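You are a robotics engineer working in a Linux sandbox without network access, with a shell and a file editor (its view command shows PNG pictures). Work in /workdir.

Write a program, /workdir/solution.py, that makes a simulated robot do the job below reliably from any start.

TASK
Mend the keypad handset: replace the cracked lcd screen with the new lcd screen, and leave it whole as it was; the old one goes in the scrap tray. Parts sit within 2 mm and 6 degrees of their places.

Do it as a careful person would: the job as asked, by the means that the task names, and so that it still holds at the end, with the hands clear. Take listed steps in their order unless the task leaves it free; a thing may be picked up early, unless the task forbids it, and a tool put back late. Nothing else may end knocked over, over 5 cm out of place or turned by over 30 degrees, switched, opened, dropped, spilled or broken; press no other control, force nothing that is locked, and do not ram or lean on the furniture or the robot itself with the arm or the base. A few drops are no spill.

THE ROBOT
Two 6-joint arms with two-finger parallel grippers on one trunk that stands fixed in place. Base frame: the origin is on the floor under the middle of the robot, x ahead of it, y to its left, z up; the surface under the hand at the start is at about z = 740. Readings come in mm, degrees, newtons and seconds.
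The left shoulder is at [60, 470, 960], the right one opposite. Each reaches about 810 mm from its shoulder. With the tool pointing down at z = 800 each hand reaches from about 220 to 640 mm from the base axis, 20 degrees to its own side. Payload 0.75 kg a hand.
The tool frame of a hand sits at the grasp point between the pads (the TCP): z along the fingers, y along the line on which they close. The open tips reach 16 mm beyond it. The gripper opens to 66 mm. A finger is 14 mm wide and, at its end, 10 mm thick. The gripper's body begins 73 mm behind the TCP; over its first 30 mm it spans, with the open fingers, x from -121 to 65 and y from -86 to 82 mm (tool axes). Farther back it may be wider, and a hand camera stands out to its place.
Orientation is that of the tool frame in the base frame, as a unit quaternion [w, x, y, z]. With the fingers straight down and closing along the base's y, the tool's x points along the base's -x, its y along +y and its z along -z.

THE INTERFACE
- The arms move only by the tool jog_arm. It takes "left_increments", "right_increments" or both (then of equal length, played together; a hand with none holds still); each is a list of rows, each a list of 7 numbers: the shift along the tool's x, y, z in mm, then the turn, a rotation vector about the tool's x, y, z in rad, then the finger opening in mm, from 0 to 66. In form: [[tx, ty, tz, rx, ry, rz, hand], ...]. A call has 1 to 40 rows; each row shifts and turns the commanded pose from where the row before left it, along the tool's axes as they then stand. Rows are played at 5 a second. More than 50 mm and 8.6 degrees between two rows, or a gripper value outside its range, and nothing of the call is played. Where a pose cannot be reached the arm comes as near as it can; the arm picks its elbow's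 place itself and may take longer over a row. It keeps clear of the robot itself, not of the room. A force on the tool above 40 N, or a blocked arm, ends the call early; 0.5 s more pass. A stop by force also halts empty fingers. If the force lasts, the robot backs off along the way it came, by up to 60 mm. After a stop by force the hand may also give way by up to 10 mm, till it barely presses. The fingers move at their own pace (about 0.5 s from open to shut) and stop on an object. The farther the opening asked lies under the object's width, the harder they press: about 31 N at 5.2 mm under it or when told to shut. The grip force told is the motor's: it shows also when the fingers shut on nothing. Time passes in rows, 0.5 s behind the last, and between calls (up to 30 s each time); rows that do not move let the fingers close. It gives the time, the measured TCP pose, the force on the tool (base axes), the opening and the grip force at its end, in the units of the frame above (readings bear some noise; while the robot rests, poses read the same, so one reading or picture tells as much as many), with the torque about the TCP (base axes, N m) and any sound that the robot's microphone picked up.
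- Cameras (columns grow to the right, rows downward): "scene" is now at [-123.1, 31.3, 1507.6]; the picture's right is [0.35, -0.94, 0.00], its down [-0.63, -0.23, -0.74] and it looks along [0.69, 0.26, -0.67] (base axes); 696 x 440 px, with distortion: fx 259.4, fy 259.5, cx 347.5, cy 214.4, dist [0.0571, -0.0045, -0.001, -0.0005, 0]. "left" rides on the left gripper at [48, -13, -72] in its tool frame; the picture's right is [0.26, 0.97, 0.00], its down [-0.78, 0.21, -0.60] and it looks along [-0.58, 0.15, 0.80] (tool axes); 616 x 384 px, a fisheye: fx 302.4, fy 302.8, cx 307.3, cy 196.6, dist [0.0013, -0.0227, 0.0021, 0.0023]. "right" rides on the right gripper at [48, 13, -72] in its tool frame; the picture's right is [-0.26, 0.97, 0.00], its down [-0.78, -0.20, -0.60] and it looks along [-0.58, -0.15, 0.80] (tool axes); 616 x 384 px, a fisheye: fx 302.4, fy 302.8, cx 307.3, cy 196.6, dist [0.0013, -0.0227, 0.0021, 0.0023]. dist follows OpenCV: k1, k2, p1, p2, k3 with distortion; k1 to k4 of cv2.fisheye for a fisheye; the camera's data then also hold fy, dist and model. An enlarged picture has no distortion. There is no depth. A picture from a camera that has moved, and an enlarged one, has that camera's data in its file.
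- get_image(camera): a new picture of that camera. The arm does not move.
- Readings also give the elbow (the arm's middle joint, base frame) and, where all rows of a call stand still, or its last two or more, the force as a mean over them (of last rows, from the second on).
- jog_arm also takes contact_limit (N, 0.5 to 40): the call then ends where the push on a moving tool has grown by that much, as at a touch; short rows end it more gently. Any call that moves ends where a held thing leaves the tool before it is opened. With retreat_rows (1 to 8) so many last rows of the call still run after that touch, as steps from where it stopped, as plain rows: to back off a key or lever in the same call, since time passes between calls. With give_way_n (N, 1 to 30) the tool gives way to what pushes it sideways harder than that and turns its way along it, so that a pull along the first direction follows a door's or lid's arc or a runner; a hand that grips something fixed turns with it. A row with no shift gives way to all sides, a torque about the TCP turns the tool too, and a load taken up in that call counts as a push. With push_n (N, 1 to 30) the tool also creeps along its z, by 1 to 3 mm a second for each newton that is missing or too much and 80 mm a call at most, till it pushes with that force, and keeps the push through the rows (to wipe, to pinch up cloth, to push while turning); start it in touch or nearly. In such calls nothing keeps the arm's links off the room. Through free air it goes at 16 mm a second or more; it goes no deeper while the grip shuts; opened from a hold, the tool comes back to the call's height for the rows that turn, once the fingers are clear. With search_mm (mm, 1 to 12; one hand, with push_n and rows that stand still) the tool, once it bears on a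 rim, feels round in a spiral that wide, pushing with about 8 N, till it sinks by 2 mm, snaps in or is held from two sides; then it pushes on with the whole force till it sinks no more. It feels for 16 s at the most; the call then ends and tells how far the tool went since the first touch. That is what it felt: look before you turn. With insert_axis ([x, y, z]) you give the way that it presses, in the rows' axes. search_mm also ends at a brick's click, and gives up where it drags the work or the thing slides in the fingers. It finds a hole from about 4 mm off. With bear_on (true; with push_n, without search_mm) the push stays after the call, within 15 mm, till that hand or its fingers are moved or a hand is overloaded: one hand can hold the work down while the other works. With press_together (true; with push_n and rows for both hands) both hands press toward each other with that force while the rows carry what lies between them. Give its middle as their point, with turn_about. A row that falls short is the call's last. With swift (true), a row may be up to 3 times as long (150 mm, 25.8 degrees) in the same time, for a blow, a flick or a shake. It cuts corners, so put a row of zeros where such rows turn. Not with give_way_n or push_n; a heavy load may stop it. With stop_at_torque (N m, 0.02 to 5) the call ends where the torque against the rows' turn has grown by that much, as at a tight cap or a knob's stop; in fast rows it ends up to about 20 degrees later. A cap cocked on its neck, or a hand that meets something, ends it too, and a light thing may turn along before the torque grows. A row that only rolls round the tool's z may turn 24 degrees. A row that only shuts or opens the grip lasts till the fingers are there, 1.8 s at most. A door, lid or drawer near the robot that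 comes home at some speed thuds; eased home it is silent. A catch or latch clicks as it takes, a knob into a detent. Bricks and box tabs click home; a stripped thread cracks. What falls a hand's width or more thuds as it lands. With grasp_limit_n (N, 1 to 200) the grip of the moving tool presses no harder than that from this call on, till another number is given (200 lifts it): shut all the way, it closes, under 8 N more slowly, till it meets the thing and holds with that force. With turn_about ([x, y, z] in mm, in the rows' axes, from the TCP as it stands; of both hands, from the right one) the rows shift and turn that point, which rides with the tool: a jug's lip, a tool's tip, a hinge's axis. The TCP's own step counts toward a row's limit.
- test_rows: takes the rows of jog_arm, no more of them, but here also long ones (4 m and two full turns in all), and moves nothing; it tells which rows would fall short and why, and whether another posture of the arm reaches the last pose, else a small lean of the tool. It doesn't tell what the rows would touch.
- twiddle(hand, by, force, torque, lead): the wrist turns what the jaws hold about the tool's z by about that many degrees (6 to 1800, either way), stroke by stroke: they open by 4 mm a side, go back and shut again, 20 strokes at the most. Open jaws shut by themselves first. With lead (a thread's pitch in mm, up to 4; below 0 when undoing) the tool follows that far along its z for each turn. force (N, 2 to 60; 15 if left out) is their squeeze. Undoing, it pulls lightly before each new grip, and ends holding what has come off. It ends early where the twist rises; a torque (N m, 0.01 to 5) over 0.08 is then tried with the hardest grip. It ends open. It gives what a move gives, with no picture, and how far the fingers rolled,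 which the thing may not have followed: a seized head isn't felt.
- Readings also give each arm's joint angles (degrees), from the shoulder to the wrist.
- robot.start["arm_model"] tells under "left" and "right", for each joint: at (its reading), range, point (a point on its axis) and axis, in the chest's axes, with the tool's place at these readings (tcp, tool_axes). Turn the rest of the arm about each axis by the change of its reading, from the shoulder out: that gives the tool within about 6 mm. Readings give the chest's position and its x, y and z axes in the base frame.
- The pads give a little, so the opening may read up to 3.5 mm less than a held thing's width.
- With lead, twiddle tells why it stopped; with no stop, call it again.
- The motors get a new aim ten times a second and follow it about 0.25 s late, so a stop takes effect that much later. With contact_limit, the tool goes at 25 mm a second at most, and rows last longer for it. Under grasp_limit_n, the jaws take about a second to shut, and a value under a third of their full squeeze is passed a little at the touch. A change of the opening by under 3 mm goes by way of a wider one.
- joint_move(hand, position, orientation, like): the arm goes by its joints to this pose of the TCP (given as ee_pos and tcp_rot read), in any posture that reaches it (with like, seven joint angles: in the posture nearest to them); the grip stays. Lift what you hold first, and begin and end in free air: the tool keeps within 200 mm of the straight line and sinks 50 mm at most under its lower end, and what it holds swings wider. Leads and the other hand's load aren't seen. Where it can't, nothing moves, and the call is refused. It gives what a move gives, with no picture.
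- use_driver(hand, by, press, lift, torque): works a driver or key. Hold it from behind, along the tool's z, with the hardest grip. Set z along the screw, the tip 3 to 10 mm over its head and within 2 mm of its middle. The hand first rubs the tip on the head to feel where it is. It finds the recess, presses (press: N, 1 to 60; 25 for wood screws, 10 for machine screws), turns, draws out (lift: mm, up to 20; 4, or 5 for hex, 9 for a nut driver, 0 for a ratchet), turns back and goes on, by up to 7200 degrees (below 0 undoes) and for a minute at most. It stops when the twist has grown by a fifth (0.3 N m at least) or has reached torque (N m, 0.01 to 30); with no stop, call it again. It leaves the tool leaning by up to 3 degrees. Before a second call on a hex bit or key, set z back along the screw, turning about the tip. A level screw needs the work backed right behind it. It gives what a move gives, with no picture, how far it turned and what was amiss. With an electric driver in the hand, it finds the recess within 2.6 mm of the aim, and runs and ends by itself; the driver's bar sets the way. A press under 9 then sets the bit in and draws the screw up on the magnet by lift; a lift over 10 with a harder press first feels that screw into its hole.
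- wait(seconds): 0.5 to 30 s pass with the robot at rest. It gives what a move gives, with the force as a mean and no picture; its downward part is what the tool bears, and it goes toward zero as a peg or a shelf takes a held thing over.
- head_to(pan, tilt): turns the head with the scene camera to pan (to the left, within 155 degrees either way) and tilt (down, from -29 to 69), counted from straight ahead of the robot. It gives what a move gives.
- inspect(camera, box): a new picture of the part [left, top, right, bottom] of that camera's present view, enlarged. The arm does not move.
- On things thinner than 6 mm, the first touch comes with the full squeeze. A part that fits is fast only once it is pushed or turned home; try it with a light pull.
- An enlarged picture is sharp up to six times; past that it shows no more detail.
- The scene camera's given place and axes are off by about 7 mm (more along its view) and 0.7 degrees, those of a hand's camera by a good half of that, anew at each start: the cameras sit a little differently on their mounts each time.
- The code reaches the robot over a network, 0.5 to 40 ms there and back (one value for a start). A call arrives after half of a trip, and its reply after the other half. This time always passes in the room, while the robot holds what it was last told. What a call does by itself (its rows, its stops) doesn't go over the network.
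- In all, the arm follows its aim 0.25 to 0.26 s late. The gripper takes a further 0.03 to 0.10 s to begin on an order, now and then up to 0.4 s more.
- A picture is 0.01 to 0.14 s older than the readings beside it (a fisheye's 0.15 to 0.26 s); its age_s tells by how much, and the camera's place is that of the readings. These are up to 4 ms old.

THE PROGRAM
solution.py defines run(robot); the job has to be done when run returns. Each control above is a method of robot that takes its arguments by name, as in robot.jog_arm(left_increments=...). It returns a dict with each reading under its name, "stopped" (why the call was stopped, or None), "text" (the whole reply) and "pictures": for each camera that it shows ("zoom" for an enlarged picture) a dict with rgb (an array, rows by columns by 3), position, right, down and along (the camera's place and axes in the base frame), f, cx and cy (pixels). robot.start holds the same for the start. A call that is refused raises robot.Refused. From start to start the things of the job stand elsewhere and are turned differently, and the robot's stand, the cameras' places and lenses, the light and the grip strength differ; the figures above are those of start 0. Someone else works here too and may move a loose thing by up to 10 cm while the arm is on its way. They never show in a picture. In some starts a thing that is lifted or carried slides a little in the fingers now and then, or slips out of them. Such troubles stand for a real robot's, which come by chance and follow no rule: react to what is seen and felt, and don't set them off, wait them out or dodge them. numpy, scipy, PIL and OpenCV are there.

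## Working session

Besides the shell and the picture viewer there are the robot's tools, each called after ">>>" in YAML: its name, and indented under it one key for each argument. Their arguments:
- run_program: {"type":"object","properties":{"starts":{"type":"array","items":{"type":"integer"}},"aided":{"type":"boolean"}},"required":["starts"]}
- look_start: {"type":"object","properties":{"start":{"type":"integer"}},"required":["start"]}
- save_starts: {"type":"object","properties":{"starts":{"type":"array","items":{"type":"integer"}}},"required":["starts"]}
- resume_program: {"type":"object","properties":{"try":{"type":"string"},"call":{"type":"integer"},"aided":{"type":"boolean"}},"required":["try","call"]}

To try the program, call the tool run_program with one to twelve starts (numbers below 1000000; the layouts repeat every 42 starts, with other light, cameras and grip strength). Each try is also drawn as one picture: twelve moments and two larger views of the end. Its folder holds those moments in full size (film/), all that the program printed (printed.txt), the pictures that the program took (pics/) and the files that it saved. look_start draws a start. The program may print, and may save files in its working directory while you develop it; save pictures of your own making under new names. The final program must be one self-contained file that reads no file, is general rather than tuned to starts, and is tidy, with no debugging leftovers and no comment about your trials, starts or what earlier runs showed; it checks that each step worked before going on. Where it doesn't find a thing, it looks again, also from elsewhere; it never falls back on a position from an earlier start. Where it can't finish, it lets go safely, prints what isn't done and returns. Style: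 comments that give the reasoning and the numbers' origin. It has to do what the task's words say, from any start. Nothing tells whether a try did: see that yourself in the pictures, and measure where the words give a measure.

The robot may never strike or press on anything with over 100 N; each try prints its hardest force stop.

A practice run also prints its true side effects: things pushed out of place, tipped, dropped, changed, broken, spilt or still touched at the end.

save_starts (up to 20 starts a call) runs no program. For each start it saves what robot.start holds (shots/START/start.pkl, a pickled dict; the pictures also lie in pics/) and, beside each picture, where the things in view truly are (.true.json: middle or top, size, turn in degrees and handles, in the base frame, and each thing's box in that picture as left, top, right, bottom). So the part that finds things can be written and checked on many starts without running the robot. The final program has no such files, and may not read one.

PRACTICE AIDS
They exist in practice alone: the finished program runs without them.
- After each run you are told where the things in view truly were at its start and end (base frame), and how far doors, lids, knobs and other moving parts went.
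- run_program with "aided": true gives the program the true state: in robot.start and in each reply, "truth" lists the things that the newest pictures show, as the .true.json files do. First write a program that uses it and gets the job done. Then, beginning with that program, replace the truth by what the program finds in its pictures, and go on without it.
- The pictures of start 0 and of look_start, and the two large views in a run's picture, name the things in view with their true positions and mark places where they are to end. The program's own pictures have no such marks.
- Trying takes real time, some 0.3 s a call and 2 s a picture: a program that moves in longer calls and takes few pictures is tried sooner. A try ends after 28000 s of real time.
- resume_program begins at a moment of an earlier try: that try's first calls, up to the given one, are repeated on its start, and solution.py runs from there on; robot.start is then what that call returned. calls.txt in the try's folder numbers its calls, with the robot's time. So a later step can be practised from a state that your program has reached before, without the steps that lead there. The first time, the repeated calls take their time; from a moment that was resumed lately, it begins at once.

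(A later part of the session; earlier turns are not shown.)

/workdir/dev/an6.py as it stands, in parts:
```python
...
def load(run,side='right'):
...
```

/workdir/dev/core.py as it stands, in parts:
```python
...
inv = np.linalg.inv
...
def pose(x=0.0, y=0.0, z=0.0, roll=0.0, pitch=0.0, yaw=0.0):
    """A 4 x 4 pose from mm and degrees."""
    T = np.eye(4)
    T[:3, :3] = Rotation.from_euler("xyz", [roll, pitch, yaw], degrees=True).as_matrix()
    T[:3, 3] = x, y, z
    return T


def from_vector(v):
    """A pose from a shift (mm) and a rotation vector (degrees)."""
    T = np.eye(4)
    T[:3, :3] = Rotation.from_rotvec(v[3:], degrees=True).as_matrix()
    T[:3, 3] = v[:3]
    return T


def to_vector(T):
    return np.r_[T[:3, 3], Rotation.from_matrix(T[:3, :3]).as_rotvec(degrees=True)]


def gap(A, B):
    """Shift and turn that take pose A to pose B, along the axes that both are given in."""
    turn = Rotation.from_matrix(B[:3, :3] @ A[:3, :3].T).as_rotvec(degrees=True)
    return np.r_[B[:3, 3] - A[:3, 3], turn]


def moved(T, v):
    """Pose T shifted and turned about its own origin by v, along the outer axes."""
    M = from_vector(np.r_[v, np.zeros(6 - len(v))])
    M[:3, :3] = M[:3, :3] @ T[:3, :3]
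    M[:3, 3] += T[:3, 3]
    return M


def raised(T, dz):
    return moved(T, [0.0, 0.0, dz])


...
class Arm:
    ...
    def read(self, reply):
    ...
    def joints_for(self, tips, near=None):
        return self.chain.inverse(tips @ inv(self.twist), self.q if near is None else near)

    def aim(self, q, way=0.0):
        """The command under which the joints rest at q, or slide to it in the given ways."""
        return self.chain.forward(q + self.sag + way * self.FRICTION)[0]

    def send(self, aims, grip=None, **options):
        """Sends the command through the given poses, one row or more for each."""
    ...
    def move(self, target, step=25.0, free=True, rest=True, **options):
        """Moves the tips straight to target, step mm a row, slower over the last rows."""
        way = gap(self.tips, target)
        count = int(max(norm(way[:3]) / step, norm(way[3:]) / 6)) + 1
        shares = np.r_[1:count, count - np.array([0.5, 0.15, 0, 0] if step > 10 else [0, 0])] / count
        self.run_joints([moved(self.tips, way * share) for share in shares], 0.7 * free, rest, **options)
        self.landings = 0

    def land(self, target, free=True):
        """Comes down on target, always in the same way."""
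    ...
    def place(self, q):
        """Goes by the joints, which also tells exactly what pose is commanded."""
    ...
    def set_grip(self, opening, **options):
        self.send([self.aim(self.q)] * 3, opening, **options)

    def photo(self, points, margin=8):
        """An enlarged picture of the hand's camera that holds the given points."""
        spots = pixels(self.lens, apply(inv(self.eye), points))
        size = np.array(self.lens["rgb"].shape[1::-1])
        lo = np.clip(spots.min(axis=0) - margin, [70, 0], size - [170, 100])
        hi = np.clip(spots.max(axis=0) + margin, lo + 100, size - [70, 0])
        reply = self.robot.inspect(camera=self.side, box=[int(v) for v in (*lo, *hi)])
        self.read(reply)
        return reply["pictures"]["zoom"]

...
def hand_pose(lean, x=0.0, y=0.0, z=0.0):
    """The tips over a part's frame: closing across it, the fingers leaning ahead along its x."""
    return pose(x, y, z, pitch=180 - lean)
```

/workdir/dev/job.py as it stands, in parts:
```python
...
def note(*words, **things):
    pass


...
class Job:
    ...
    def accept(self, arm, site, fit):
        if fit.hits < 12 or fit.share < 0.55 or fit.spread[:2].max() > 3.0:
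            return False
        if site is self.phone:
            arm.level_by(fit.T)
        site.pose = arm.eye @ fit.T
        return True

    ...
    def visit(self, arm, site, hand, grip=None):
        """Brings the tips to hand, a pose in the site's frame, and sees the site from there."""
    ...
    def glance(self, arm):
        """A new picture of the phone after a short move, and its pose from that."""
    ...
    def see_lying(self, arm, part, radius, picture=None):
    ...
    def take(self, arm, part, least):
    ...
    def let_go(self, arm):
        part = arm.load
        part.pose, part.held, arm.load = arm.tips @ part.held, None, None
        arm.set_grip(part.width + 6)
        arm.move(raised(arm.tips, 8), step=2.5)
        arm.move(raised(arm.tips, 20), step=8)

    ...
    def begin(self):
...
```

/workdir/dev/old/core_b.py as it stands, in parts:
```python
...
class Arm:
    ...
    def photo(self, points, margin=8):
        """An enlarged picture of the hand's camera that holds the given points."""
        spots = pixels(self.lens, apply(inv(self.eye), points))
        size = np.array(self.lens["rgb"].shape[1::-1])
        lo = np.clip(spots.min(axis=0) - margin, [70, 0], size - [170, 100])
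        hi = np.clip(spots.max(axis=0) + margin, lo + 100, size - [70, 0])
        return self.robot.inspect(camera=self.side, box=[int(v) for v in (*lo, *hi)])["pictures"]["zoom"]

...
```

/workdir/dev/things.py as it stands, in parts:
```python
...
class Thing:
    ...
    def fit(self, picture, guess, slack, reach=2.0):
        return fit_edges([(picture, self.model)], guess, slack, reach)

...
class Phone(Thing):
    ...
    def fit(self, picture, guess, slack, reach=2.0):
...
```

```bash
cd /workdir && cat dev/hook.py dev/x1.py dev/mk.sh dev/n.sh dev/see.py dev/off.py; ls runs; ls runs/018*
```

```text
# ---------------- dev only
import pickle, traceback
from PIL import Image
np.set_printoptions(linewidth=200,formatter={'float':lambda x:'%.2f'%x})
class Log:
    def __init__(s,robot):
        s.robot=robot; s.start=robot.start; s.Refused=robot.Refused; s.log=[]
    def __getattr__(s,n):
        f=getattr(s.robot,n)
        def g(**kw):
            r=f(**kw)
            d={k:v for k,v in r.items() if k not in('pictures',)}
            s.log.append((n,kw,d))
            for l in r['text'].split('\n'):
                if l.startswith('heard') or 'stopped' in l: note('   >>',l)
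            return r
        return g
_N={'n':0,'pic':None,'lines':[],'robot':None}
def note(*w,site=None,was=None):
    c=len(_N['robot'].log)
    if len(w)==5 and isinstance(w[2],Fit):
        what,th,fit,pic,eye=w
        if pic['rgb'] is not _N['pic']:
            _N['pic']=pic['rgb']; _N['n']+=1; _N['fits']=[]
            Image.fromarray(pic['rgb']).save('k%03d.jpg'%_N['n'],quality=97)
        _N['fits'].append((what,th.name,fit.T,th.model(fit.T)))
        pickle.dump(dict(pic={**{k:v for k,v in pic.items() if k not in('rgb','colours')},'clear':cv2.imencode('.png',np.uint8(pic['clear']))[1]},fits=_N['fits'],eye=eye,call=c),open('k%03d.pkl'%_N['n'],'wb'))
        T=eye@fit.T if site is None else inv(site.pose)@eye@fit.T
        if was is not None: T=inv(was)@eye@fit.T
        line='%d k%d %s %s %d/%d+%d %s'%(c,_N['n'],what,th.name,fit.hits,fit.shown,getattr(fit,'signs',0),to_vector(T))
    else: line='%d   '%c+' '.join(str(x) for x in w)
    _N['lines'].append(line)
_run=run
def run(robot):
    robot=Log(robot); _N['robot']=robot
    try: _run(robot)
    except Exception:
        _N['lines'].append(traceback.format_exc()); print(traceback.format_exc()[-150:])
    finally:
        open('notes.txt','w').write('\n'.join(_N['lines'])+'\n')
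        pickle.dump(({k:v for k,v in robot.start.items() if k!='pictures'},robot.log),open('log.pkl','wb'))

def _mend(self):
    lean=self.begin(); r=self.right
    for k in range(6):
        note('=====',k)
        self.take(r,self.front,lean); self.seat(r)
Job.mend=_mend
#!/bin/bash
cd /workdir; cat dev/core.py dev/things.py dev/job.py "$@" > solution.py; python3 -c "import solution"
#!/bin/bash
# n.sh run [pattern to drop]
cat /workdir/runs/$1*/notes.txt | grep -E "^[0-9]|Error|Trouble:" | grep -Ev "${2:-glance|held|visit|spot}" | cut -c1-120 | sed 's/  */ /g; s/\([[ -]\)0\./\1./g'
# usage: see.py run cols scale k1 k2 ...   (draws the fits of kept pictures)
exec(open('/workdir/dev/off.py').read())
ims=[]
for k in sys.argv[4:]:
    raw=k.endswith('r'); k=int(k.rstrip('r'))
    d=K(sys.argv[1],k); p=d['pic']
    im=p['rgb'].copy()
    if not raw: im[cv2.morphologyEx(np.uint8(p['clear']),cv2.MORPH_GRADIENT,np.ones((2,2),np.uint8))>0]=(0,255,255)
    for what,name,T,e in ([] if raw else d['fits']):
        if not len(e): continue
        sp,ok,_=measure_edges(p,T,e,3.0); ok&=np.abs(misses(p,T,e,sp))<1
        a,b,_=piece_pixels(p,T,e)
        for u,v,o in zip(a,b,ok):
            if np.abs(np.r_[u,v]).max()<5000: cv2.line(im,tuple(np.rint((u*.8+v*.2)*8).astype(int)),tuple(np.rint((u*.2+v*.8)*8).astype(int)),(0,255,0) if o else (255,0,255),1,cv2.LINE_AA,3)
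    cv2.putText(im,str(k),(5,25),0,.9,(255,255,0),2); ims.append(im)
show(ims,int(sys.argv[2]),scale=float(sys.argv[3]))
import sys,json,glob,pickle; sys.path.insert(0,'/workdir/dev')
exec(open('/workdir/dev/core.py').read()); exec(open('/workdir/dev/devtools.py').read())
from scipy.optimize import least_squares
def kept(f):
    d=pickle.load(open(f+'.pkl','rb')); d['pic']['rgb']=np.array(Image.open(f+'.png').convert('RGB')); return d
def ortho(pic,T,x,y,z,s,grid=10):
    X,Y=np.meshgrid(x[1]-(np.arange(int((x[1]-x[0])*s))+.5)/s,y[1]-(np.arange(int((y[1]-y[0])*s))+.5)/s,indexing='ij')
    uv=pixels(pic,apply(T,np.stack([X,Y,0*X+z],-1))).astype(np.float32)
    im=cv2.remap(pic['rgb'],uv[...,0],uv[...,1],cv2.INTER_CUBIC)
    if grid:
        for a in range(int(np.ceil(x[0]/grid))*grid,x[1],grid):
            for b in range(int(np.ceil(y[0]/grid))*grid,y[1],grid):
                cv2.circle(im,(int((y[1]-b)*s),int((x[1]-a)*s)),2 if a==0 or b==0 else 1,(255,0,255),-1)
    return im
def bundle(pics,Ts,modelf,par,free,rngs=(8,4,3)):
    par=dict(par);Ts=list(Ts)
    for rng in rngs:
        eyes=[inv(T)[:3,3] for T in Ts]; D=[]
        for i,(p,T,e) in enumerate(zip(pics,Ts,eyes)):
            M,ok,_=measure_edges(p,T,modelf(par,e,i),rng);D.append((M,ok))
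        n=len(free);v=np.zeros(n+6*len(pics))
        def res(i,v):
            q=dict(par);q.update({k:par[k]+x for k,x in zip(free,v)})
            return misses(pics[i],Ts[i]@from_vector(v[n+6*i:n+6*i+6]),modelf(q,eyes[i],i)[D[i][1]],D[i][0][D[i][1]])
        r=[];J=[]
        for i in range(len(pics)):
            r0=res(i,v);Ji=np.zeros((len(r0),len(v)))
            for k in [*range(n),*range(n+6*i,n+6*i+6)]:
                u=v.copy();u[k]+=1e-4;Ji[:,k]=(res(i,u)-r0)/1e-4
            r.append(r0);J.append(Ji)
        r=np.concatenate(r);J=np.vstack(J)
        for sc in (4,2,1,1,1,1,1):
            s=sc*rng/6;w=s**2/(s**2+(r+J@v)**2)**2
            H=J.T@(w[:,None]*J)+np.diag(np.r_[np.ones(n)*.1,np.ones(len(v)-n)*.05]);v=np.linalg.solve(H,-J.T@(w*r))
        par.update({k:par[k]+x for k,x in zip(free,v)})
        Ts=[T@from_vector(v[n+6*i:n+6*i+6]) for i,T in enumerate(Ts)]
    sd=np.sqrt(np.diag(inv(H)))[:n]*.4
    print('med %.2f'%np.median(np.abs(r+J@v)),' '.join('%s=%.2f(%.2f)'%(k,par[k],s) for k,s in zip(free,sd)))
    return par,Ts
def rectn(x0,x1,y0,y1,z,c,m=1,n=(5,5),sides='rfln'):
    ends={"r":((x0+m,y0,z),(x1-m,y0,z)),"f":((x1,y0+m,z),(x1,y1-m,z)),"l":((x1-m,y1,z),(x0+m,y1,z)),"n":((x0,y1-m,z),(x0,y0+m,z))}
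    return np.vstack([line(*ends[s],c,norm(np.subtract(*ends[s]))/n[s in'fn']) for s in sides]+[np.zeros((0,9))])
def show(ims,cols,f='/tmp/m.png',scale=1):
    H=max(i.shape[0] for i in ims);W=max(i.shape[1] for i in ims);m=np.zeros((H*((len(ims)+cols-1)//cols),W*cols,3),np.uint8)
    for k,i in enumerate(ims): m[k//cols*H:k//cols*H+i.shape[0],k%cols*W:k%cols*W+i.shape[1]]=i
    if scale!=1:m=cv2.resize(m,None,fx=scale,fy=scale,interpolation=cv2.INTER_AREA)
    Image.fromarray(m).save(f)
def K(run,k):
    D=glob.glob('/workdir/runs/%s'%(run.replace(':','_start') if ':' in run else run+'_*'))[0]+'/'
    d=pickle.load(open(D+'k%03d.pkl'%k,'rb')); d['pic']['rgb']=np.array(Image.open(D+'k%03d.jpg'%k)); c=d['pic'].get('clear'); d['pic']=prepare(d['pic'])
    if c is not None: d['pic']['clear']=np.float32(cv2.imdecode(c,0))
    return d
np.set_printoptions(linewidth=200,formatter={'float':lambda x:'%.2f'%x})
002_start2
003_start2
004_start2
005_start2
006_start2
007_start2
008_start2
009_start2
010_start2
011_start2
012_start2
013_start0
013_start1
013_start16
013_start5
014_start2
015_start2
016_start2
017_start2
018_start0
calls.txt
film
film.png
k001.jpg
k001.pkl
log.pkl
notes.txt
pics
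printed.txt
solution.py
```

```bash
cd /workdir && ls runs/017_start2/pics | head; python3 - <<'E'
import pickle,glob
s,log=pickle.load(open('runs/018_start0/log.pkl','rb'))
for n,kw,d in log[-4:]:
    print(n,{k:(v if not isinstance(v,list) else len(v)) for k,v in kw.items()},list(d.keys()))
print(log[-1][2]['text'])
print(log[-2][2]['text'])
s,log=pickle.load(open('runs/012_start2/log.pkl','rb'))
for n,kw,d in log:
    if d.get('heard'): print(n,repr(d['heard']))
E
cat runs/012_start2/pics/*zoom.json | head -c 900
```

```text
000_left.json
000_left.png
000_right.json
000_right.png
000_scene.json
000_scene.png
head_to {'pan': -8.074108451128815, 'tilt': 52.9804950892126} ['stopped', 'text', 'time', 'left_ee_pos', 'left_tcp_rot', 'left_force', 'left_moment', 'left_opening', 'left_gripper_force', 'left_joint angles', 'left_elbow', 'right_ee_pos', 'right_tcp_rot', 'right_force', 'right_moment', 'right_opening', 'right_gripper_force', 'right_joint angles', 'right_elbow', 'chest position', 'chest axes', 'head pan, tilt', 'truth']
inspect {'camera': 'scene', 'box': 4} ['stopped', 'text', '2.04 times; it has an f, cx and cy of its own', 'truth']
jog_arm {'right_increments': 3} ['stopped', 'text', 'time', 'left_ee_pos', 'left_tcp_rot', 'left_force', 'left_mean force', 'left_moment', 'left_opening', 'left_gripper_force', 'left_joint angles', 'left_elbow', 'right_ee_pos', 'right_tcp_rot', 'right_force', 'right_mean force', 'right_moment', 'right_opening', 'right_gripper_force', 'right_joint angles', 'right_elbow', "right joints allow a turn about the tool's z of", 'chest position', 'chest axes', 'head pan, tilt', 'truth']
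inspect {'camera': 'right', 'box': 4} ['stopped', 'text', '1.35 times; it has an f, cx and cy of its own', 'truth']
1.35 times; it has an f, cx and cy of its own
time: 13.1
left_ee_pos: [303.6, 330.7, 1000.2]
left_tcp_rot: [0.046, 0.0, 0.999, -0.004]
left_force: [-0.5, 1.2, 1.5]
left_mean force: [-0.62, 0.96, 0.83]
left_moment: [0.01, 0.06, -0.07]
left_opening: 65.8
left_gripper_force: 0.0
left_joint angles: [31.5, -16.6, 0.0, 119.2, -2.4, 72.7, 32.0]
left_elbow: [37.0, 485.3, 1263.5]
right_ee_pos: [303.1, -331.7, 1002.1]
right_tcp_rot: [0.048, -0.001, 0.999, 0.005]
right_force: [3.3, 2.1, -0.6]
right_mean force: [2.75, 1.55, -1.21]
right_moment: [0.03, 0.12, -0.04]
right_opening: 66.1
right_gripper_force: 0.2
right_joint angles: [31.3, -17.0, 0.0, 119.2, -2.4, 72.8, 31.8]
right_elbow: [32.6, -485.4, 1261.7]
right joints allow a turn about the tool's z of: [140.0, -200.0]
chest position: [0.1, -0.1, 960.0]
chest axes: [[1.0, 0.0, 0.0], [0.0, 1.0, 0.0], [0.0, 0.0, 1.0]]
head pan, tilt: [-8.1, 52.9]
jog_arm 'pop'
jog_arm 'pop'
jog_arm 'snap'
jog_arm 'snap'
{"position": [-127.5, -10.5, 1493.0], "right": [-0.1305, -0.9914, 0.0], "down": [-0.781, 0.1028, -0.616], "along": [0.6107, -0.0804, -0.7878], "f": 527.5, "cx": 348.5, "cy": 220.6, "age_s": 0.036}{"position": [247.5, -318.1, 1065.4], "right": [0.2579, 0.9655, 0.0344], "down": [0.7176, -0.2153, 0.6623], "along": [0.6469, -0.1461, -0.7484], "f": 406.9, "cx": 308.5, "cy": 300.7, "age_s": 0.244}{"position": [247.4, -318.1, 1065.5], "right": [0.2581, 0.9655, 0.0343], "down": [0.7182, -0.2155, 0.6615], "along": [0.6461, -0.1462, -0.7491], "f": 561.7, "cx": 325.0, "cy": 295.4, "age_s": 0.214}{"position": [288.4, -24.2, 938.2], "right": [0.2495, 0.9683, -0.0074], "down": [0.732, -0.1835, 0.6561], "along": [0.634, -0.1691, -0.7546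], "f": 368.4, "cx": 360.3, "cy": 431.9, "age_s": 0.229}{"position": [320.0, -43.0, 887.5], "right": [0.2635, 0.9646, 0.0103], "down": [0.7465, -0.2106, 0.6312], "along"
```

```bash
cd /workdir && python3 - <<'E'
s=open('dev/core.py').read()
s=s.replace("""        reply = self.robot.inspect(camera=self.side, box=[int(v) for v in (*lo, *hi)])
        self.read(reply)
        return reply["pictures"]["zoom"]""","""        return self.robot.inspect(camera=self.side, box=[int(v) for v in (*lo, *hi)])["pictures"]["zoom"]""")
open('dev/core.py','w').write(s)
E
dev/mk.sh dev/hook.py dev/x1.py
```

```text
(no output)
```

>>> run_program:
  starts: [0]
  aided: true

```text
start 0: the program ran to its end; ended at 72 s after 42 calls; force stops 0; side effects: kp front is still touched; picture: runs/019_start0/film.png
truly, at the start (base frame, mm): new lcd screen middle [358.0, -122.0, 755.0], turned -104.0 degrees; keypad middle [387.0, 0.0, 774.0], turned -90.0 degrees; phone front middle [415.0, 0.0, 772.0], turned -90.0 degrees; cracked lcd screen middle [439.0, 0.0, 772.0], turned -90.0 degrees; scrap top [416.0, 205.0, 744.0], turned -59.0 degrees; spare screen board middle [394.0, -160.0, 750.0], turned -104.0 degrees; scrap tray middle [416.0, 205.0, 751.0], turned -59.0 degrees; phone holder middle [415.0, 0.0, 753.0], turned -90.0 degrees; keypad phone leaflet middle [668.0, 77.0, 873.0], turned -74.0 degrees; replacement screen middle [355.0, -483.0, 754.0], turned -90.0 degrees
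truly, at the end (base frame, mm): new lcd screen middle [358.0, -122.0, 755.0], turned -104.0 degrees; keypad phone middle [415.0, 0.0, 767.0], turned -90.0 degrees; keypad middle [387.0, 0.0, 774.0], turned -90.0 degrees; screen bezel middle [439.0, 0.0, 773.0], turned -90.0 degrees; phone front middle [415.0, 1.0, 777.0], turned -90.0 degrees; cracked lcd screen middle [439.0, 0.0, 772.0], turned -90.0 degrees; scrap top [416.0, 205.0, 744.0], turned -59.0 degrees; phone holder middle [415.0, 0.0, 753.0], turned -90.0 degrees; spare screen board middle [394.0, -160.0, 750.0], turned -104.0 degrees; scrap tray middle [416.0, 205.0, 751.0], turned -59.0 degrees; keypad phone leaflet middle [668.0, 77.0, 873.0], turned -74.0 degrees; folded blue t-shirt middle [455.0, 596.0, 769.0], turned -89.0 degrees; folded blue t-shirt middle [461.0, 588.0, 749.0], turned -91.0 degrees
e "solution.py", line 840, in glance
    raise Trouble("the phone is no longer where it was")
<run_path>.Trouble: the phone is no longer where it was
```

```bash
cd /workdir && dev/n.sh 019 "spot"; python3 dev/see.py 019 2 0.8 $(ls runs/019_start0/k*.pkl | tail -2 | sed 's/.*k0*\([0-9]*\).pkl/\1/')
```

```text
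12 k2 meet phone holder 119/130+0 [415.30 11.71 772.51 1.66 -2.01 .38]
14 k3 visit phone holder 103/133+0 [411.78 11.09 772.19 .13 .32 .60]
14 lean 18.25 [.00 .00 .00 1.69 1.69 -.57] [8.81 14.73 2.53]
14 ===== 0
16 k4 lying front 80/92+0 [.11 -.18 -.05 -1.93 .16 -.17]
19 k5 lying front 72/92+0 [-1.45 -.52 .59 -.35 .22 -.26]
20 over [.51 -.46 -.36 -.19 -.17 -.17]
21 at grip [-.58 -.04 .05 .21 -.13 .00]
23 gripped [.68 .06 -.04 .18 -.40 .12] 49.4
24 >> heard: pop
27 k6 held front 72/92+0 [.22 -.17 -.48 .67 -.56 .61]
27 k6 visit phone holder 29/34+103 [411.32 10.28 772.41 -.22 -.13 .92]
30 hover [1.77 -.67 -.03 -.05 -.27 -.03]
31 hover [.61 .37 .16 .09 .07 -.11]
32 k7 held front 77/92+0 [-.06 -.02 .01 -.59 .22 -.28]
32 k7 glance phone holder 17/25+126 [411.35 10.06 772.15 -.04 .10 .85]
33 down [1.34 .05 2.17 .13 -.26 .24] [-7.00 -11.30 3.20]
34 wiggled [1.55 .26 1.96 .09 -.26 .21] [-6.10 -12.30 3.60]
35 wiggled [1.95 .52 1.26 .31 -.32 .24] [-3.00 -4.00 3.90]
36 k8 held front 77/92+0 [-.19 -.01 .26 .09 1.36 -.05]
36 k8 glance phone holder 30/39+121 [411.29 10.31 772.35 .07 .03 .88]
36 at [1.85 .24 1.29 .32 1.00 .17]
37 hover [-.25 .49 -.44 .08 -.04 .12]
38 k9 held front 77/92+0 [.06 -.01 -.07 -.02 -.03 -.03]
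38 k9 glance phone holder 22/24+126 [411.45 10.21 772.06 -.05 -.02 .92]
39 down [2.22 -.38 2.64 .33 -.47 -.30] [-6.60 -11.60 3.50]
40 k10 held front 64/92+0 [-.04 .03 .00 -.07 .28 .03]
40 k10 glance phone holder 17/28+120 [410.73 10.31 772.24 .04 .19 .86]
40 at [2.91 -.46 2.45 .21 -.38 -.22]
41 hover [-.78 .55 .22 -.07 .09 -.05]
42 k11 held front 72/92+0 [.02 -.01 -.03 .09 -.02 -.03]
42 k11 glance phone holder 13/26+135 [410.97 10.54 772.41 -.06 -.06 .97]
<run_path>.Trouble: the phone is no longer where it was
```

View /tmp/m.png

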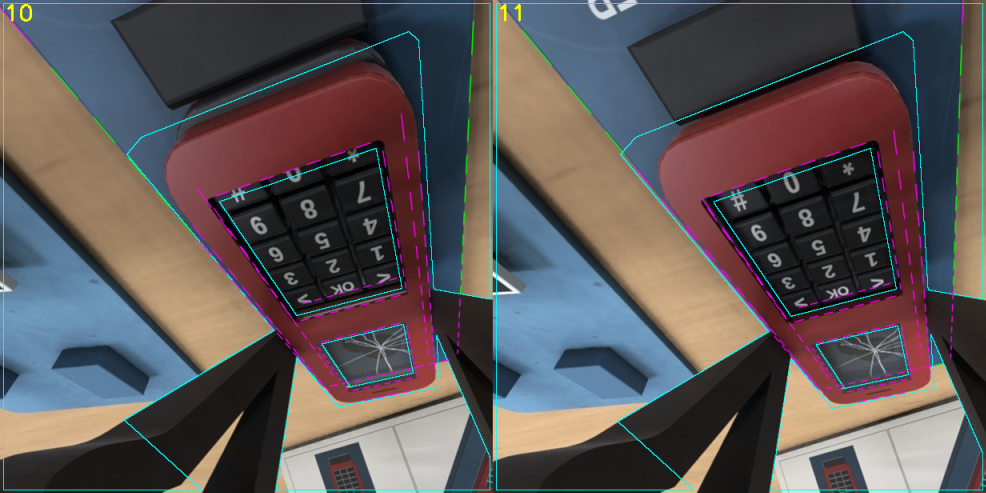

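```bash
cd /workdir && python3 - <<'E'
import pickle,glob
for run in ['013_start0','012_start2']:
    s,log=pickle.load(open('runs/%s/log.pkl'%run,'rb'))
    last=None
    print(run)
    for i,(n,kw,d) in enumerate(log):
        t=d.get('truth')
        if d.get('heard'): print(i,d['heard'])
        if not t: continue
        items=t if isinstance(t,list) else t.get('things',t)
        for it in items:
            if 'front' in it.get('name',''):
                k=str({a:b for a,b in it.items() if a not in('box','name','size','handles')})
                if k!=last and (i<25 or i>len(log)-25): print(i,n,k[:200])
                last=k
E
```

```text
013_start0
0 jog_arm {'centre': [415.0, 0.0, 772.0], 'yaw': -90.0, 'tilt': 0, 'foot_top_z': [768.0, 776.0]}
24 jog_arm {'centre': [415.0, 0.0, 772.0], 'yaw': -90.0, 'tilt': 0, 'foot_top_z': [768.0, 777.0]}
26 pop
44 pop
138 snap
139 pop
140 snap
154 jog_arm {'centre': [385.0, -193.0, 757.0], 'yaw': -105.0, 'tilt': 0, 'foot_top_z': [752.0, 762.0]}
155 jog_arm {'centre': [385.0, -194.0, 757.0], 'yaw': -105.0, 'tilt': 0, 'foot_top_z': [753.0, 762.0]}
156 jog_arm {'centre': [385.0, -192.0, 766.0], 'yaw': -105.0, 'tilt': 0, 'foot_top_z': [761.0, 771.0]}
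157 jog_arm {'centre': [384.0, -193.0, 780.0], 'yaw': -105.0, 'tilt': 0, 'foot_top_z': [775.0, 784.0]}
158 jog_arm {'centre': [384.0, -193.0, 796.0], 'yaw': -105.0, 'tilt': 0, 'foot_top_z': [791.0, 801.0]}
159 jog_arm {'centre': [413.0, -3.0, 793.0], 'yaw': -90.0, 'tilt': 1, 'foot_top_z': [788.0, 797.0]}
161 jog_arm {'centre': [415.0, 0.0, 782.0], 'yaw': -90.0, 'tilt': 0, 'foot_top_z': [777.0, 786.0]}
163 jog_arm {'centre': [416.0, 0.0, 778.0], 'yaw': -90.0, 'tilt': 0, 'foot_top_z': [773.0, 782.0]}
164 jog_arm {'centre': [417.0, 1.0, 778.0], 'yaw': -90.0, 'tilt': 0, 'foot_top_z': [773.0, 782.0]}
165 jog_arm {'centre': [416.0, 0.0, 777.0], 'yaw': -90.0, 'tilt': 0, 'foot_top_z': [773.0, 782.0]}
166 jog_arm {'centre': [416.0, 0.0, 777.0], 'yaw': -90.0, 'tilt': 0, 'foot_top_z': [772.0, 782.0]}
167 jog_arm {'centre': [416.0, 1.0, 778.0], 'yaw': -90.0, 'tilt': 0, 'foot_top_z': [773.0, 782.0]}
168 jog_arm {'centre': [416.0, 0.0, 776.0], 'yaw': -90.0, 'tilt': 0, 'foot_top_z': [772.0, 781.0]}
169 jog_arm {'centre': [415.0, 0.0, 774.0], 'yaw': -90.0, 'tilt': 1, 'foot_top_z': [769.0, 779.0]}
170 snap
170 jog_arm {'centre': [415.0, 0.0, 773.0], 'yaw': -90.0, 'tilt': 1, 'foot_top_z': [767.0, 778.0]}
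172 jog_arm {'centre': [415.0, 0.0, 773.0], 'yaw': -90.0, 'tilt': 1, 'foot_top_z': [768.0, 778.0]}
012_start2
0 jog_arm {'centre': [365.0, -50.0, 772.0], 'yaw': -90.0, 'tilt': 0, 'foot_top_z': [768.0, 776.0]}
20 jog_arm {'centre': [365.0, -50.0, 772.0], 'yaw': -90.0, 'tilt': 0, 'foot_top_z': [768.0, 777.0]}
22 pop
22 jog_arm {'centre': [366.0, -49.0, 780.0], 'yaw': -90.0, 'tilt': 0, 'foot_top_z': [775.0, 785.0]}
23 jog_arm {'centre': [364.0, -50.0, 794.0], 'yaw': -90.0, 'tilt': 0, 'foot_top_z': [790.0, 799.0]}
24 jog_arm {'centre': [325.0, -258.0, 799.0], 'yaw': -105.0, 'tilt': 1, 'foot_top_z': [795.0, 804.0]}
45 pop
155 snap
167 jog_arm {'centre': [322.0, -259.0, 757.0], 'yaw': -107.0, 'tilt': 1, 'foot_top_z': [753.0, 762.0]}
169 jog_arm {'centre': [323.0, -259.0, 768.0], 'yaw': -107.0, 'tilt': 1, 'foot_top_z': [763.0, 773.0]}
170 jog_arm {'centre': [324.0, -258.0, 782.0], 'yaw': -107.0, 'tilt': 1, 'foot_top_z': [777.0, 787.0]}
171 jog_arm {'centre': [326.0, -257.0, 799.0], 'yaw': -107.0, 'tilt': 1, 'foot_top_z': [794.0, 804.0]}
172 jog_arm {'centre': [365.0, -51.0, 784.0], 'yaw': -90.0, 'tilt': 1, 'foot_top_z': [779.0, 789.0]}
174 jog_arm {'centre': [367.0, -52.0, 779.0], 'yaw': -90.0, 'tilt': 1, 'foot_top_z': [774.0, 784.0]}
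176 jog_arm {'centre': [366.0, -52.0, 777.0], 'yaw': -90.0, 'tilt': 1, 'foot_top_z': [773.0, 782.0]}
177 jog_arm {'centre': [364.0, -50.0, 775.0], 'yaw': -90.0, 'tilt': 0, 'foot_top_z': [771.0, 780.0]}
178 jog_arm {'centre': [364.0, -50.0, 776.0], 'yaw': -90.0, 'tilt': 1, 'foot_top_z': [771.0, 780.0]}
179 jog_arm {'centre': [365.0, -50.0, 776.0], 'yaw': -90.0, 'tilt': 0, 'foot_top_z': [772.0, 780.0]}
180 jog_arm {'centre': [364.0, -51.0, 776.0], 'yaw': -90.0, 'tilt': 1, 'foot_top_z': [771.0, 781.0]}
181 jog_arm {'centre': [365.0, -50.0, 777.0], 'yaw': -90.0, 'tilt': 0, 'foot_top_z': [772.0, 781.0]}
182 jog_arm {'centre': [365.0, -50.0, 773.0], 'yaw': -90.0, 'tilt': 1, 'foot_top_z': [768.0, 778.0]}
183 snap
183 jog_arm {'centre': [365.0, -50.0, 772.0], 'yaw': -90.0, 'tilt': 0, 'foot_top_z': [768.0, 777.0]}
185 jog_arm {'centre': [365.0, -50.0, 772.0], 'yaw': -90.0, 'tilt': 0, 'foot_top_z': [768.0, 776.0]}
```

```bash
cd /workdir && tail -14 runs/013_start0/calls.txt | cut -c1-150; tail -12 runs/013_start0/notes.txt; cat dev/e5.py; ls runs/013_start0 | tail -12
```

```text
165 300.0 s jog_arm
166 301.7 s jog_arm
167 303.5 s jog_arm
168 305.2 s jog_arm
169 306.9 s jog_arm
170 308.9 s jog_arm
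171 310.6 s jog_arm
172 310.7 s inspect
173 312.7 s jog_arm
174 315.1 s jog_arm
175 317.2 s jog_arm
176 317.2 s inspect
177 322.7 s jog_arm
178 326.7 s jog_arm
163 k33 held front 76/92+0 [0.00 0.02 0.24 0.46 -0.15 0.01]
163 k33 glance phone holder 25/31+119 [411.92 9.57 771.78 0.16 -0.13 0.53]
163   grip [0.69 0.13 1.84 -0.46 167.40 -1.55]
169   hover [0.47 0.35 4.04 0.12 -0.03 0.14]
170   down [0.05 -0.32 1.23 0.16 0.06 -0.19] [-3.90 -6.20 5.60]
171      >> heard: snap
171   wiggled [-0.06 0.10 0.34 -0.09 -0.31 -0.02] [1.30 3.00 8.00]
172 k34 held front 70/92+0 [-0.10 -0.04 0.09 -0.68 1.64 -0.04]
172 k34 glance phone holder 25/25+132 [411.39 9.19 771.42 -0.13 0.17 0.51]
172   at [0.36 0.40 0.79 -0.64 1.15 -0.07]
176 k35 glance phone holder 81/130+126 [411.60 8.94 771.47 0.04 -0.04 0.46]
176 k35 lying front 74/92+0 [0.75 0.42 0.52 -2.78 1.20 -0.20]

import pickle
np.set_printoptions(linewidth=200,formatter={'float':lambda x:'%.2f'%x})
def run(robot):
    R=Arm(robot,'right'); out=[]
    for x,y in ((450,-50),(380,-60)):
        t=hand_pose(4,x,y,820); R.move(t); R.move(t)
        rad=t[:2,3]-R.chain.shoulder[:2]; rad=np.r_[rad/norm(rad),0]; tan=np.cross([0,0,1],rad)
        base=R.aim(R.joints_for(t))
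        out.append('elbow %.0f'%R.q[2])
        for name,dz,p,r,n in (('plain',6,0,0,3),('p-3 n2',6,-3,2,2),('p+3 n2',6,3,2,2),('p-2 n1',4,-2,2,1),('p-3 n5',6,-3,2,5),('p-5 n3',6,-5,4,3)):
            a=[]
            for k in range(12):
                v=np.r_[0,0,dz,p*tan+r*rad]
                R.send([moved(base,v*1.6+[0,0,10,0,0,0])]*3+[moved(base,v*1.3)]+[moved(base,v*(1-i/n)) for i in range(n+1)]+[base])
                e=gap(t,R.tips); a.append([e[:3]@rad,e[:3]@tan,e[2],e[3:]@rad,e[3:]@tan,e[5]])
            a=np.array(a)[1:]; out.append('%s mean %s sd %s'%(name,a.mean(0),a.std(0)))
    print('\n'.join(out))
k032.pkl
k033.jpg
k033.pkl
k034.jpg
k034.pkl
k035.jpg
k035.pkl
log.pkl
notes.txt
pics
printed.txt
solution.py
```

```bash
cd /workdir && grep lean runs/013_start0/notes.txt; cat > dev/e6.py <<'E'

import pickle
np.set_printoptions(linewidth=200,formatter={'float':lambda x:'%.2f'%x})
def tr(robot,cam='right'):
    r=robot.get_image(camera=cam)
    return [(t['centre'],t['tilt'],t['foot_top_z']) for t in r['truth'] if 'front' in t['name']]
def run(robot):
    s,log=pickle.load(open('/workdir/runs/013_start0/log.pkl','rb'))
    st=dict(log[174][2]); st['arm_model']=s['arm_model']; st['pictures']={'right':robot.get_image(camera='right')['pictures']['right']}
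    class W:
        start=st; jog_arm=robot.jog_arm; inspect=robot.inspect; joint_move=robot.joint_move
    R=Arm(W,'right'); R.twist=from_vector(np.r_[0,0,0,1.69,1.69,-.57])
    P=pose(411.6,8.94,771.47,yaw=.46)
    R.place(R.joints_for(P@hand_pose(18,0,0,45)))
    R.set_grip(0)
    print(tr(robot))
    for x,y in ((0,0),(0,20),(0,-20),(50,0),(-53,0)):
        R.move(P@hand_pose(18,x,y,18)); R.move(P@hand_pose(18,x,y,10),step=4); R.sounds=''
        for k in range(3):
            R.send([raised(R.command,-4)]*2); print(x,y,to_vector(inv(P)@R.tips)[:3],R.force,R.sounds)
        R.send([raised(R.command,20)]*2)
        print(tr(robot))
E
cat dev/core.py dev/e6.py > solution.py
```

```text
12   lean 11.25 [0.00 0.00 0.00 1.32 2.00 -0.27] [8.83 12.97 1.81]
```

>>> resume_program:
  try: "013_start0"
  call: 175
  aided: true

```text
start 0: the program ran to its end; ended at 361 s after 39 calls; force stops 0; side effects: none; picture: runs/020_start0/film.png
truly, at the start (base frame, mm): new lcd screen middle [358.0, -122.0, 755.0], turned -104.0 degrees; keypad middle [387.0, 0.0, 774.0], turned -90.0 degrees; phone front middle [415.0, 0.0, 772.0], turned -90.0 degrees; cracked lcd screen middle [439.0, 0.0, 772.0], turned -90.0 degrees; scrap top [416.0, 205.0, 744.0], turned -59.0 degrees; spare screen board middle [394.0, -160.0, 750.0], turned -104.0 degrees; scrap tray middle [416.0, 205.0, 751.0], turned -59.0 degrees; phone holder middle [415.0, 0.0, 753.0], turned -90.0 degrees; keypad phone leaflet middle [668.0, 77.0, 873.0], turned -74.0 degrees; replacement screen middle [355.0, -483.0, 754.0], turned -90.0 degrees
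truly, at the end (base frame, mm): new lcd screen middle [439.0, -1.0, 773.0], turned -91.0 degrees; keypad phone middle [415.0, 0.0, 767.0], turned -90.0 degrees; keypad middle [387.0, 0.0, 774.0], turned -90.0 degrees; phone front middle [415.0, 0.0, 774.0], turned -90.0 degrees; cracked lcd screen middle [415.0, 204.0, 746.0], turned -127.0 degrees; scrap top [416.0, 205.0, 744.0], turned -59.0 degrees; phone holder middle [415.0, 0.0, 753.0], turned -90.0 degrees; spare screen board middle [394.0, -160.0, 750.0], turned -104.0 degrees; scrap tray middle [416.0, 205.0, 751.0], turned -59.0 degrees; keypad phone leaflet middle [668.0, 77.0, 873.0], turned -74.0 degrees; folded blue t-shirt middle [455.0, 596.0, 769.0], turned -89.0 degrees; folded blue t-shirt middle [461.0, 588.0, 749.0], turned -91.0 degrees
[([415.0, 0.0, 774.0], 1, [769.0, 779.0])]
0 0 [-0.39 -0.65 10.06] [-2.40 -4.30 2.20] 
0 0 [1.03 0.07 9.68] [-3.70 -5.70 3.20] 
0 0 [1.82 0.78 9.58] [-3.30 -5.50 6.20] snap
[([415.0, 0.0, 773.0], 0, [769.0, 778.0])]
0 20 [1.33 20.87 9.78] [2.50 4.30 1.70] 
0 20 [1.81 21.70 9.79] [-3.40 -5.80 2.50] 
0 20 [2.00 21.88 9.20] [-4.70 -8.00 5.00] 
[([415.0, 0.0, 773.0], 0, [769.0, 778.0])]
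0 -20 [0.05 -18.16 11.88] [1.30 2.60 1.40] 
0 -20 [0.92 -17.02 11.99] [0.20 -0.20 2.10] 
0 -20 [1.22 -16.30 9.90] [1.30 2.80 3.70] 
[([415.0, -1.0, 774.0], 2, [768.0, 780.0])]
50 0 [50.44 -0.02 11.87] [-6.70 -9.70 1.40] 
50 0 [50.87 0.40 10.38] [-9.20 -14.20 3.60] 
50 0 [51.64 1.22 9.79] [-9.50 -12.00 5.30] 
[([415.0, 0.0, 773.0], 0, [769.0, 778.0])]
-53 0 [-52.80 0.18 11.77] [-3.40 -4.70 2.10] 
-53 0 [-52.69 1.47 9.97] [-2.30 -6.90 2.80] 
-53 0 [-52.22 2.72 7.89] [-0.30 -1.60 3.60] 
[([415.0, 0.0, 774.0], 1, [769.0, 779.0])]
```

```bash
cd /workdir && cat > dev/tr.py <<'E'
import pickle,glob,sys
run=sys.argv[1]; D=glob.glob('/workdir/runs/%s'%(run.replace(':','_start') if ':' in run else run+'_*'))[0]
s,log=pickle.load(open(D+'/log.pkl','rb'))
a,b=int(sys.argv[2]),int(sys.argv[3]); last={}
for i,(n,kw,d) in enumerate(log,1):
    if not a<=i<=b: continue
    out=[]
    for it in d.get('truth') or []:
        if any(w in it['name'] for w in sys.argv[4:]):
            k='%s y%d t%d %s'%([int(v) for v in it['centre']],it['yaw'],it['tilt'],[int(v) for v in it['foot_top_z']])
            if last.get(it['name'])!=k: out.append(it['name'][:12]+' '+k)
            last[it['name']]=k
    if out or d.get('heard'): print(i,d.get('heard') or '',' | '.join(out))
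E
python3 dev/tr.py 013:0 100 180 "new lcd" bezel; grep -E "^(1[0-4][0-9]) " runs/013_start0/notes.txt | grep -Ev "held|glance|visit" | cut -c1-110
```

```text
100  new lcd scre [358, -123, 755] y-104 t0 [753, 757] | screen bezel [439, -143, 747] y-104 t0 [745, 750]
101  new lcd scre [358, -122, 764] y-104 t0 [761, 766]
102  new lcd scre [359, -120, 778] y-104 t0 [776, 780]
103  new lcd scre [360, -119, 798] y-104 t1 [795, 800]
104  new lcd scre [440, -13, 796] y-91 t1 [794, 799]
106  new lcd scre [440, 0, 777] y-90 t1 [775, 779]
108  new lcd scre [441, -1, 774] y-90 t0 [771, 776]
109  new lcd scre [440, 0, 774] y-90 t0 [771, 776]
110  new lcd scre [439, -1, 776] y-90 t0 [774, 778]
111  new lcd scre [438, -1, 774] y-90 t0 [772, 776]
112  new lcd scre [440, 0, 776] y-90 t0 [774, 779]
113  new lcd scre [439, -1, 775] y-90 t0 [773, 777]
114  new lcd scre [439, 0, 772] y-90 t0 [770, 774]
126  screen bezel [439, -143, 748] y-104 t0 [745, 750]
127  screen bezel [439, -142, 748] y-105 t0 [745, 750]
128  screen bezel [438, -142, 756] y-104 t0 [753, 758]
129  screen bezel [439, -143, 770] y-104 t0 [767, 773]
130  screen bezel [439, -142, 796] y-104 t0 [793, 799]
131  screen bezel [441, 1, 801] y-90 t0 [799, 804]
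133  screen bezel [439, -1, 775] y-90 t0 [773, 778]
135  screen bezel [439, -1, 774] y-90 t1 [772, 777]
136  screen bezel [439, -1, 774] y-90 t0 [772, 777]
137  screen bezel [439, 0, 775] y-90 t1 [772, 777]
138  screen bezel [440, 0, 774] y-90 t1 [771, 777]
139 snap screen bezel [439, 0, 773] y-90 t0 [770, 775]
140 pop screen bezel [439, 0, 775] y-90 t0 [772, 777]
141 snap screen bezel [439, 0, 773] y-90 t0 [770, 775]
171 snap 
100   gripped [0.37 -1.12 0.60 -0.19 0.01 -0.16] 34.8
107   grip [0.98 0.15 2.67 -0.22 168.01 -0.57]
113   hover [0.01 -0.42 2.52 -0.17 -0.11 0.01]
114   down [-0.28 0.46 0.11 0.10 -0.05 0.06] [-5.50 -7.50 4.70]
115   at [-0.53 -0.09 0.01 -0.07 0.02 0.00]
119 k23 lying new screen 71/71+0 [23.26 0.03 0.06 0.10 0.26 0.00]
121 k24 lying bezel 67/67+0 [22.75 -142.76 -25.21 0.25 0.54 -13.66]
123 k25 lying bezel 58/67+0 [23.30 -141.76 -25.37 0.61 0.60 -13.58]
125   at grip [0.24 -0.03 0.01 0.16 0.08 -0.24]
127   gripped [-0.30 0.42 0.21 0.25 0.24 -0.41] 39.8
134   grip [0.24 0.10 2.58 -0.01 168.38 -0.87]
139      >> heard: snap
140      >> heard: pop
140   hover [-0.11 0.44 1.92 0.00 0.07 -0.14]
141      >> heard: snap
141   down [-0.11 0.30 0.11 -0.06 0.03 -0.09] [-5.60 -6.80 4.60]
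142   at [-0.16 0.04 -0.17 0.11 -0.07 0.07]
146 k29 lying bezel 59/67+0 [25.71 -0.15 -0.92 -1.45 3.62 -0.98]
148 k30 lying front 77/92+0 [-30.10 -191.55 -15.49 0.64 1.01 -14.10]
```

```bash
cd /workdir && python3 - <<'E'
s=open('dev/job.py').read()
s=s.replace("if fit.hits < 12 or fit.share < 0.55 or fit.spread[:2].max() > 3.0:","if fit.signs < 50 and (fit.hits < 12 or fit.share < 0.55) or fit.spread[:2].max() > 3.0:")
open('dev/job.py','w').write(s)
E
cat > dev/x2.py <<'E'

def truth(self,*names):
    t=self.robot.log[-1][2].get('truth') or []
    return ' | '.join('%s %s y%d t%d %s'%(i['name'][:9],[int(v) for v in i['centre']],i['yaw'],i['tilt'],[int(v) for v in i['foot_top_z']]) for i in t if any(n in i['name'] for n in names))
def _seat(self,arm,off,**opt):
    part, phone = arm.load, self.phone
    self.visit(arm, phone, raised(part.seat, 24) @ inv(part.held))
    target = phone.pose @ part.seat @ inv(part.held)
    arm.move(raised(target, part.clear + 9), step=8, rest=False)
    arm.land(raised(target, part.clear + 3))
    self.glance(arm)
    target = phone.pose @ part.seat @ inv(part.held)
    note('hover',arm.land(moved(target, [*off,part.clear])))
    arm.sounds=''
    axis=(arm.reading[:3,:3].T@[0,0,-1]).tolist()
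    r=self.robot.jog_arm(right_increments=[[0,0,0,0,0,0,0]]*3,insert_axis=axis,**opt)
    arm.read(r); note('search',[l for l in r['text'].split('\n') if not l.startswith(('left','right','chest','head '))],gap(target,arm.tips),arm.force)
    arm.command=arm.aim(arm.q)
    self.glance(arm)
    note('at',to_vector(inv(phone.pose @ part.seat) @ arm.tips @ part.held),truth(self,'front','holder'))
    self.let_go(arm); note('up',gap(target,arm.tips))
    arm.place(arm.joints_for(raised(target,30)))
    phone.closed = part is self.front
    self.see_lying(arm, part, 8, self.glance(arm)); note(truth(self,'front','holder'))
def _mend(self):
    lean=self.begin(); r=self.right
    for off in ((0,0),(1.5,0),(0,1.5),(-1.5,-1)):
        note('=====',off)
        self.take(r,self.front,lean); _seat(self,r,off,push_n=8,search_mm=3)
Job.mend=_mend
E
dev/mk.sh dev/hook.py dev/x2.py
```

```text
(no output)
```

>>> run_program:
  starts: [0]
  aided: true

```text
start 0: the program ran to its end; ended at 209 s after 110 calls; force stops 0; side effects: none; picture: runs/021_start0/film.png
truly, at the start (base frame, mm): new lcd screen middle [358.0, -122.0, 755.0], turned -104.0 degrees; keypad middle [387.0, 0.0, 774.0], turned -90.0 degrees; phone front middle [415.0, 0.0, 772.0], turned -90.0 degrees; cracked lcd screen middle [439.0, 0.0, 772.0], turned -90.0 degrees; scrap top [416.0, 205.0, 744.0], turned -59.0 degrees; spare screen board middle [394.0, -160.0, 750.0], turned -104.0 degrees; scrap tray middle [416.0, 205.0, 751.0], turned -59.0 degrees; phone holder middle [415.0, 0.0, 753.0], turned -90.0 degrees; keypad phone leaflet middle [668.0, 77.0, 873.0], turned -74.0 degrees; replacement screen middle [355.0, -483.0, 754.0], turned -90.0 degrees
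truly, at the end (base frame, mm): new lcd screen middle [358.0, -122.0, 755.0], turned -104.0 degrees; keypad phone middle [415.0, 0.0, 767.0], turned -90.0 degrees; keypad middle [387.0, 0.0, 774.0], turned -90.0 degrees; screen bezel middle [439.0, 0.0, 773.0], turned -90.0 degrees; phone front middle [415.0, 0.0, 772.0], turned -90.0 degrees; cracked lcd screen middle [439.0, 0.0, 772.0], turned -90.0 degrees; scrap top [416.0, 205.0, 744.0], turned -59.0 degrees; phone holder middle [415.0, 0.0, 753.0], turned -90.0 degrees; spare screen board middle [394.0, -160.0, 750.0], turned -104.0 degrees; scrap tray middle [416.0, 205.0, 751.0], turned -59.0 degrees; keypad phone leaflet middle [668.0, 77.0, 873.0], turned -74.0 degrees; folded blue t-shirt middle [455.0, 596.0, 769.0], turned -89.0 degrees; folded blue t-shirt middle [461.0, 588.0, 749.0], turned -91.0 degrees
```

```bash
cd /workdir && cat runs/021*/notes.txt | grep -Ev "spot|visit|glance|held" | cut -c1-330
```

```text
12 k2 meet phone holder 121/132+0 [414.93 11.35 772.51 1.59 -1.88 0.33]
14   lean 18.25 [0.00 0.00 0.00 1.47 1.70 -0.49] [8.55 13.77 2.23]
14   ===== (0, 0)
16 k4 lying front 83/92+0 [-0.14 -0.16 -0.08 -1.99 0.24 -0.21]
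19 k5 lying front 72/92+0 [-1.18 0.11 1.05 -0.21 0.14 -0.25]
20   over [-0.06 -0.25 -0.49 0.09 -0.53 -0.16]
21   at grip [-0.55 0.39 -0.21 0.13 -0.13 0.05]
23   gripped [0.58 0.19 -0.71 0.11 -0.24 0.12] 49.5
24      >> heard: pop
31   hover [-0.27 -0.01 -0.46 -0.10 -0.12 -0.40]
32      >> heard: snap
33   at [0.03 -0.02 -0.09 -0.85 0.13 -0.25] phone fro [415, 0, 772] y-90 t0 [768, 777] | phone hol [415, 0, 753] y-90 t0 [740, 767]
36   up [-1.57 -1.70 21.72 -1.11 0.12 -0.18]
38 k9 lying front 80/92+0 [-0.96 0.14 0.54 -0.42 0.16 -0.42]
38   phone fro [415, 0, 772] y-90 t0 [768, 776] | phone hol [415, 0, 753] y-90 t0 [740, 767]
38   ===== (1.5, 0)
40 k10 lying front 81/92+0 [-0.17 -0.31 -0.73 -2.35 0.29 -0.43]
43 k11 lying front 70/92+0 [-0.95 0.08 -0.22 0.14 -0.10 -0.04]
44   over [-0.07 0.54 0.19 -0.28 0.16 -0.26]
45   at grip [-0.64 0.13 -0.09 -0.04 -0.14 -0.08]
47   gripped [0.15 0.32 0.31 -0.00 -0.26 -0.08] 49.5
48      >> heard: pop
55   hover [-1.11 1.03 0.38 -0.06 0.10 -0.02]
56      >> heard: pop, snap
57   at [0.10 -0.02 -0.23 -0.23 -0.09 -0.26] phone fro [415, 0, 772] y-90 t1 [767, 777] | phone hol [415, 0, 753] y-90 t0 [740, 767]
60   up [-3.37 -0.87 21.70 0.89 -0.32 -0.37]
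62 k15 lying front 74/92+0 [-0.99 0.18 0.59 -0.61 0.25 -0.42]
62   phone fro [415, 0, 772] y-90 t0 [768, 776] | phone hol [415, 0, 753] y-90 t0 [740, 767]
62   ===== (0, 1.5)
64 k16 lying front 79/92+0 [-0.24 -0.21 -2.10 -3.82 -0.02 -0.45]
67 k17 lying front 66/92+0 [-1.55 0.00 -1.61 -0.36 0.23 -0.48]
68   over [0.34 -0.37 -0.79 0.10 -0.33 -0.18]
69   at grip [-1.03 0.41 -0.10 0.07 -0.11 0.52]
71   gripped [-0.39 0.26 0.30 0.07 -0.28 0.50] 49.2
72      >> heard: pop
79   hover [-0.73 1.49 0.57 0.03 0.25 0.20]
80      >> heard: snap
81   at [-0.56 3.08 4.60 -0.93 -0.06 0.24] phone fro [415, 3, 777] y-90 t1 [772, 781] | phone hol [415, 0, 753] y-90 t0 [740, 767]
84   up [-1.62 4.95 25.56 -0.23 0.54 0.28]
86 k21 lying front 68/92+0 [0.19 2.95 2.24 -6.29 -1.78 0.15]
86   phone fro [415, 3, 775] y-89 t5 [769, 782] | phone hol [415, 0, 753] y-90 t0 [740, 767]
86   ===== (-1.5, -1)
88 k22 lying front 78/92+0 [-0.53 4.15 2.47 -7.39 -0.01 0.32]
91 k23 lying front 67/92+0 [-1.19 3.45 1.12 -7.17 -0.04 0.34]
92   over [-0.97 0.86 0.71 -0.02 0.04 -0.02]
93   at grip [-1.08 0.44 0.01 -0.00 0.07 0.19]
95   gripped [0.09 -0.18 0.02 -0.18 -0.23 0.34] 49.5
103   hover [-0.99 0.27 0.29 0.13 0.49 0.01]
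104      >> heard: snap
105   at [-0.01 -0.00 -0.02 -0.36 0.09 0.23] phone fro [415, 0, 772] y-90 t0 [768, 777] | phone hol [415, 0, 753] y-90 t0 [740, 767]
108   up [-2.72 0.99 22.19 0.20 0.37 0.30]
110 k27 lying front 76/92+0 [-1.09 0.14 0.67 0.19 0.40 -0.08]
110   phone fro [415, 0, 772] y-90 t0 [768, 776] | phone hol [415, 0, 753] y-90 t0 [740, 767]
```

```bash
cd /workdir && grep search runs/021*/notes.txt | cut -c1-700
```

```text
32   search ['time: 57.0', 'the right tool went since the first touch: [-0.3, -0.2, -0.9]', 'heard: snap', 'stopped in row 3 (right hand): it sank and bears again, or is held from two sides; the commanded pose is now the measured one'] [-0.55 0.07 -0.18 -0.50 0.04 -0.42] [-5.00 -9.70 -0.30]
56   search ['time: 109.7', 'the right tool went since the first touch: [-1.7, -2.1, -6.2]', 'heard: pop, snap', 'stopped in row 3 (right hand): it sank and bears again, or is held from two sides; the commanded pose is now the measured one'] [-0.93 0.08 -0.98 1.16 -0.93 -0.13] [3.50 2.70 -0.80]
80   search ['time: 154.2', 'the right tool went since the first touch: [0.2, 0.3, -0.3]', 'heard: snap', 'stopped in row 3 (right hand): it sank and bears again, or is held from two sides; the commanded pose is now the measured one'] [-0.39 3.23 4.57 -0.58 0.08 0.21] [-0.60 -0.20 0.60]
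104   search ['time: 201.1', 'the right tool went since the first touch: [-0.2, 0.3, -0.7]', 'heard: snap', 'stopped in row 3 (right hand): it sank and bears again, or is held from two sides; the commanded pose is now the measured one'] [-0.99 0.36 -0.10 -0.51 0.10 0.11] [4.40 7.80 3.50]
```

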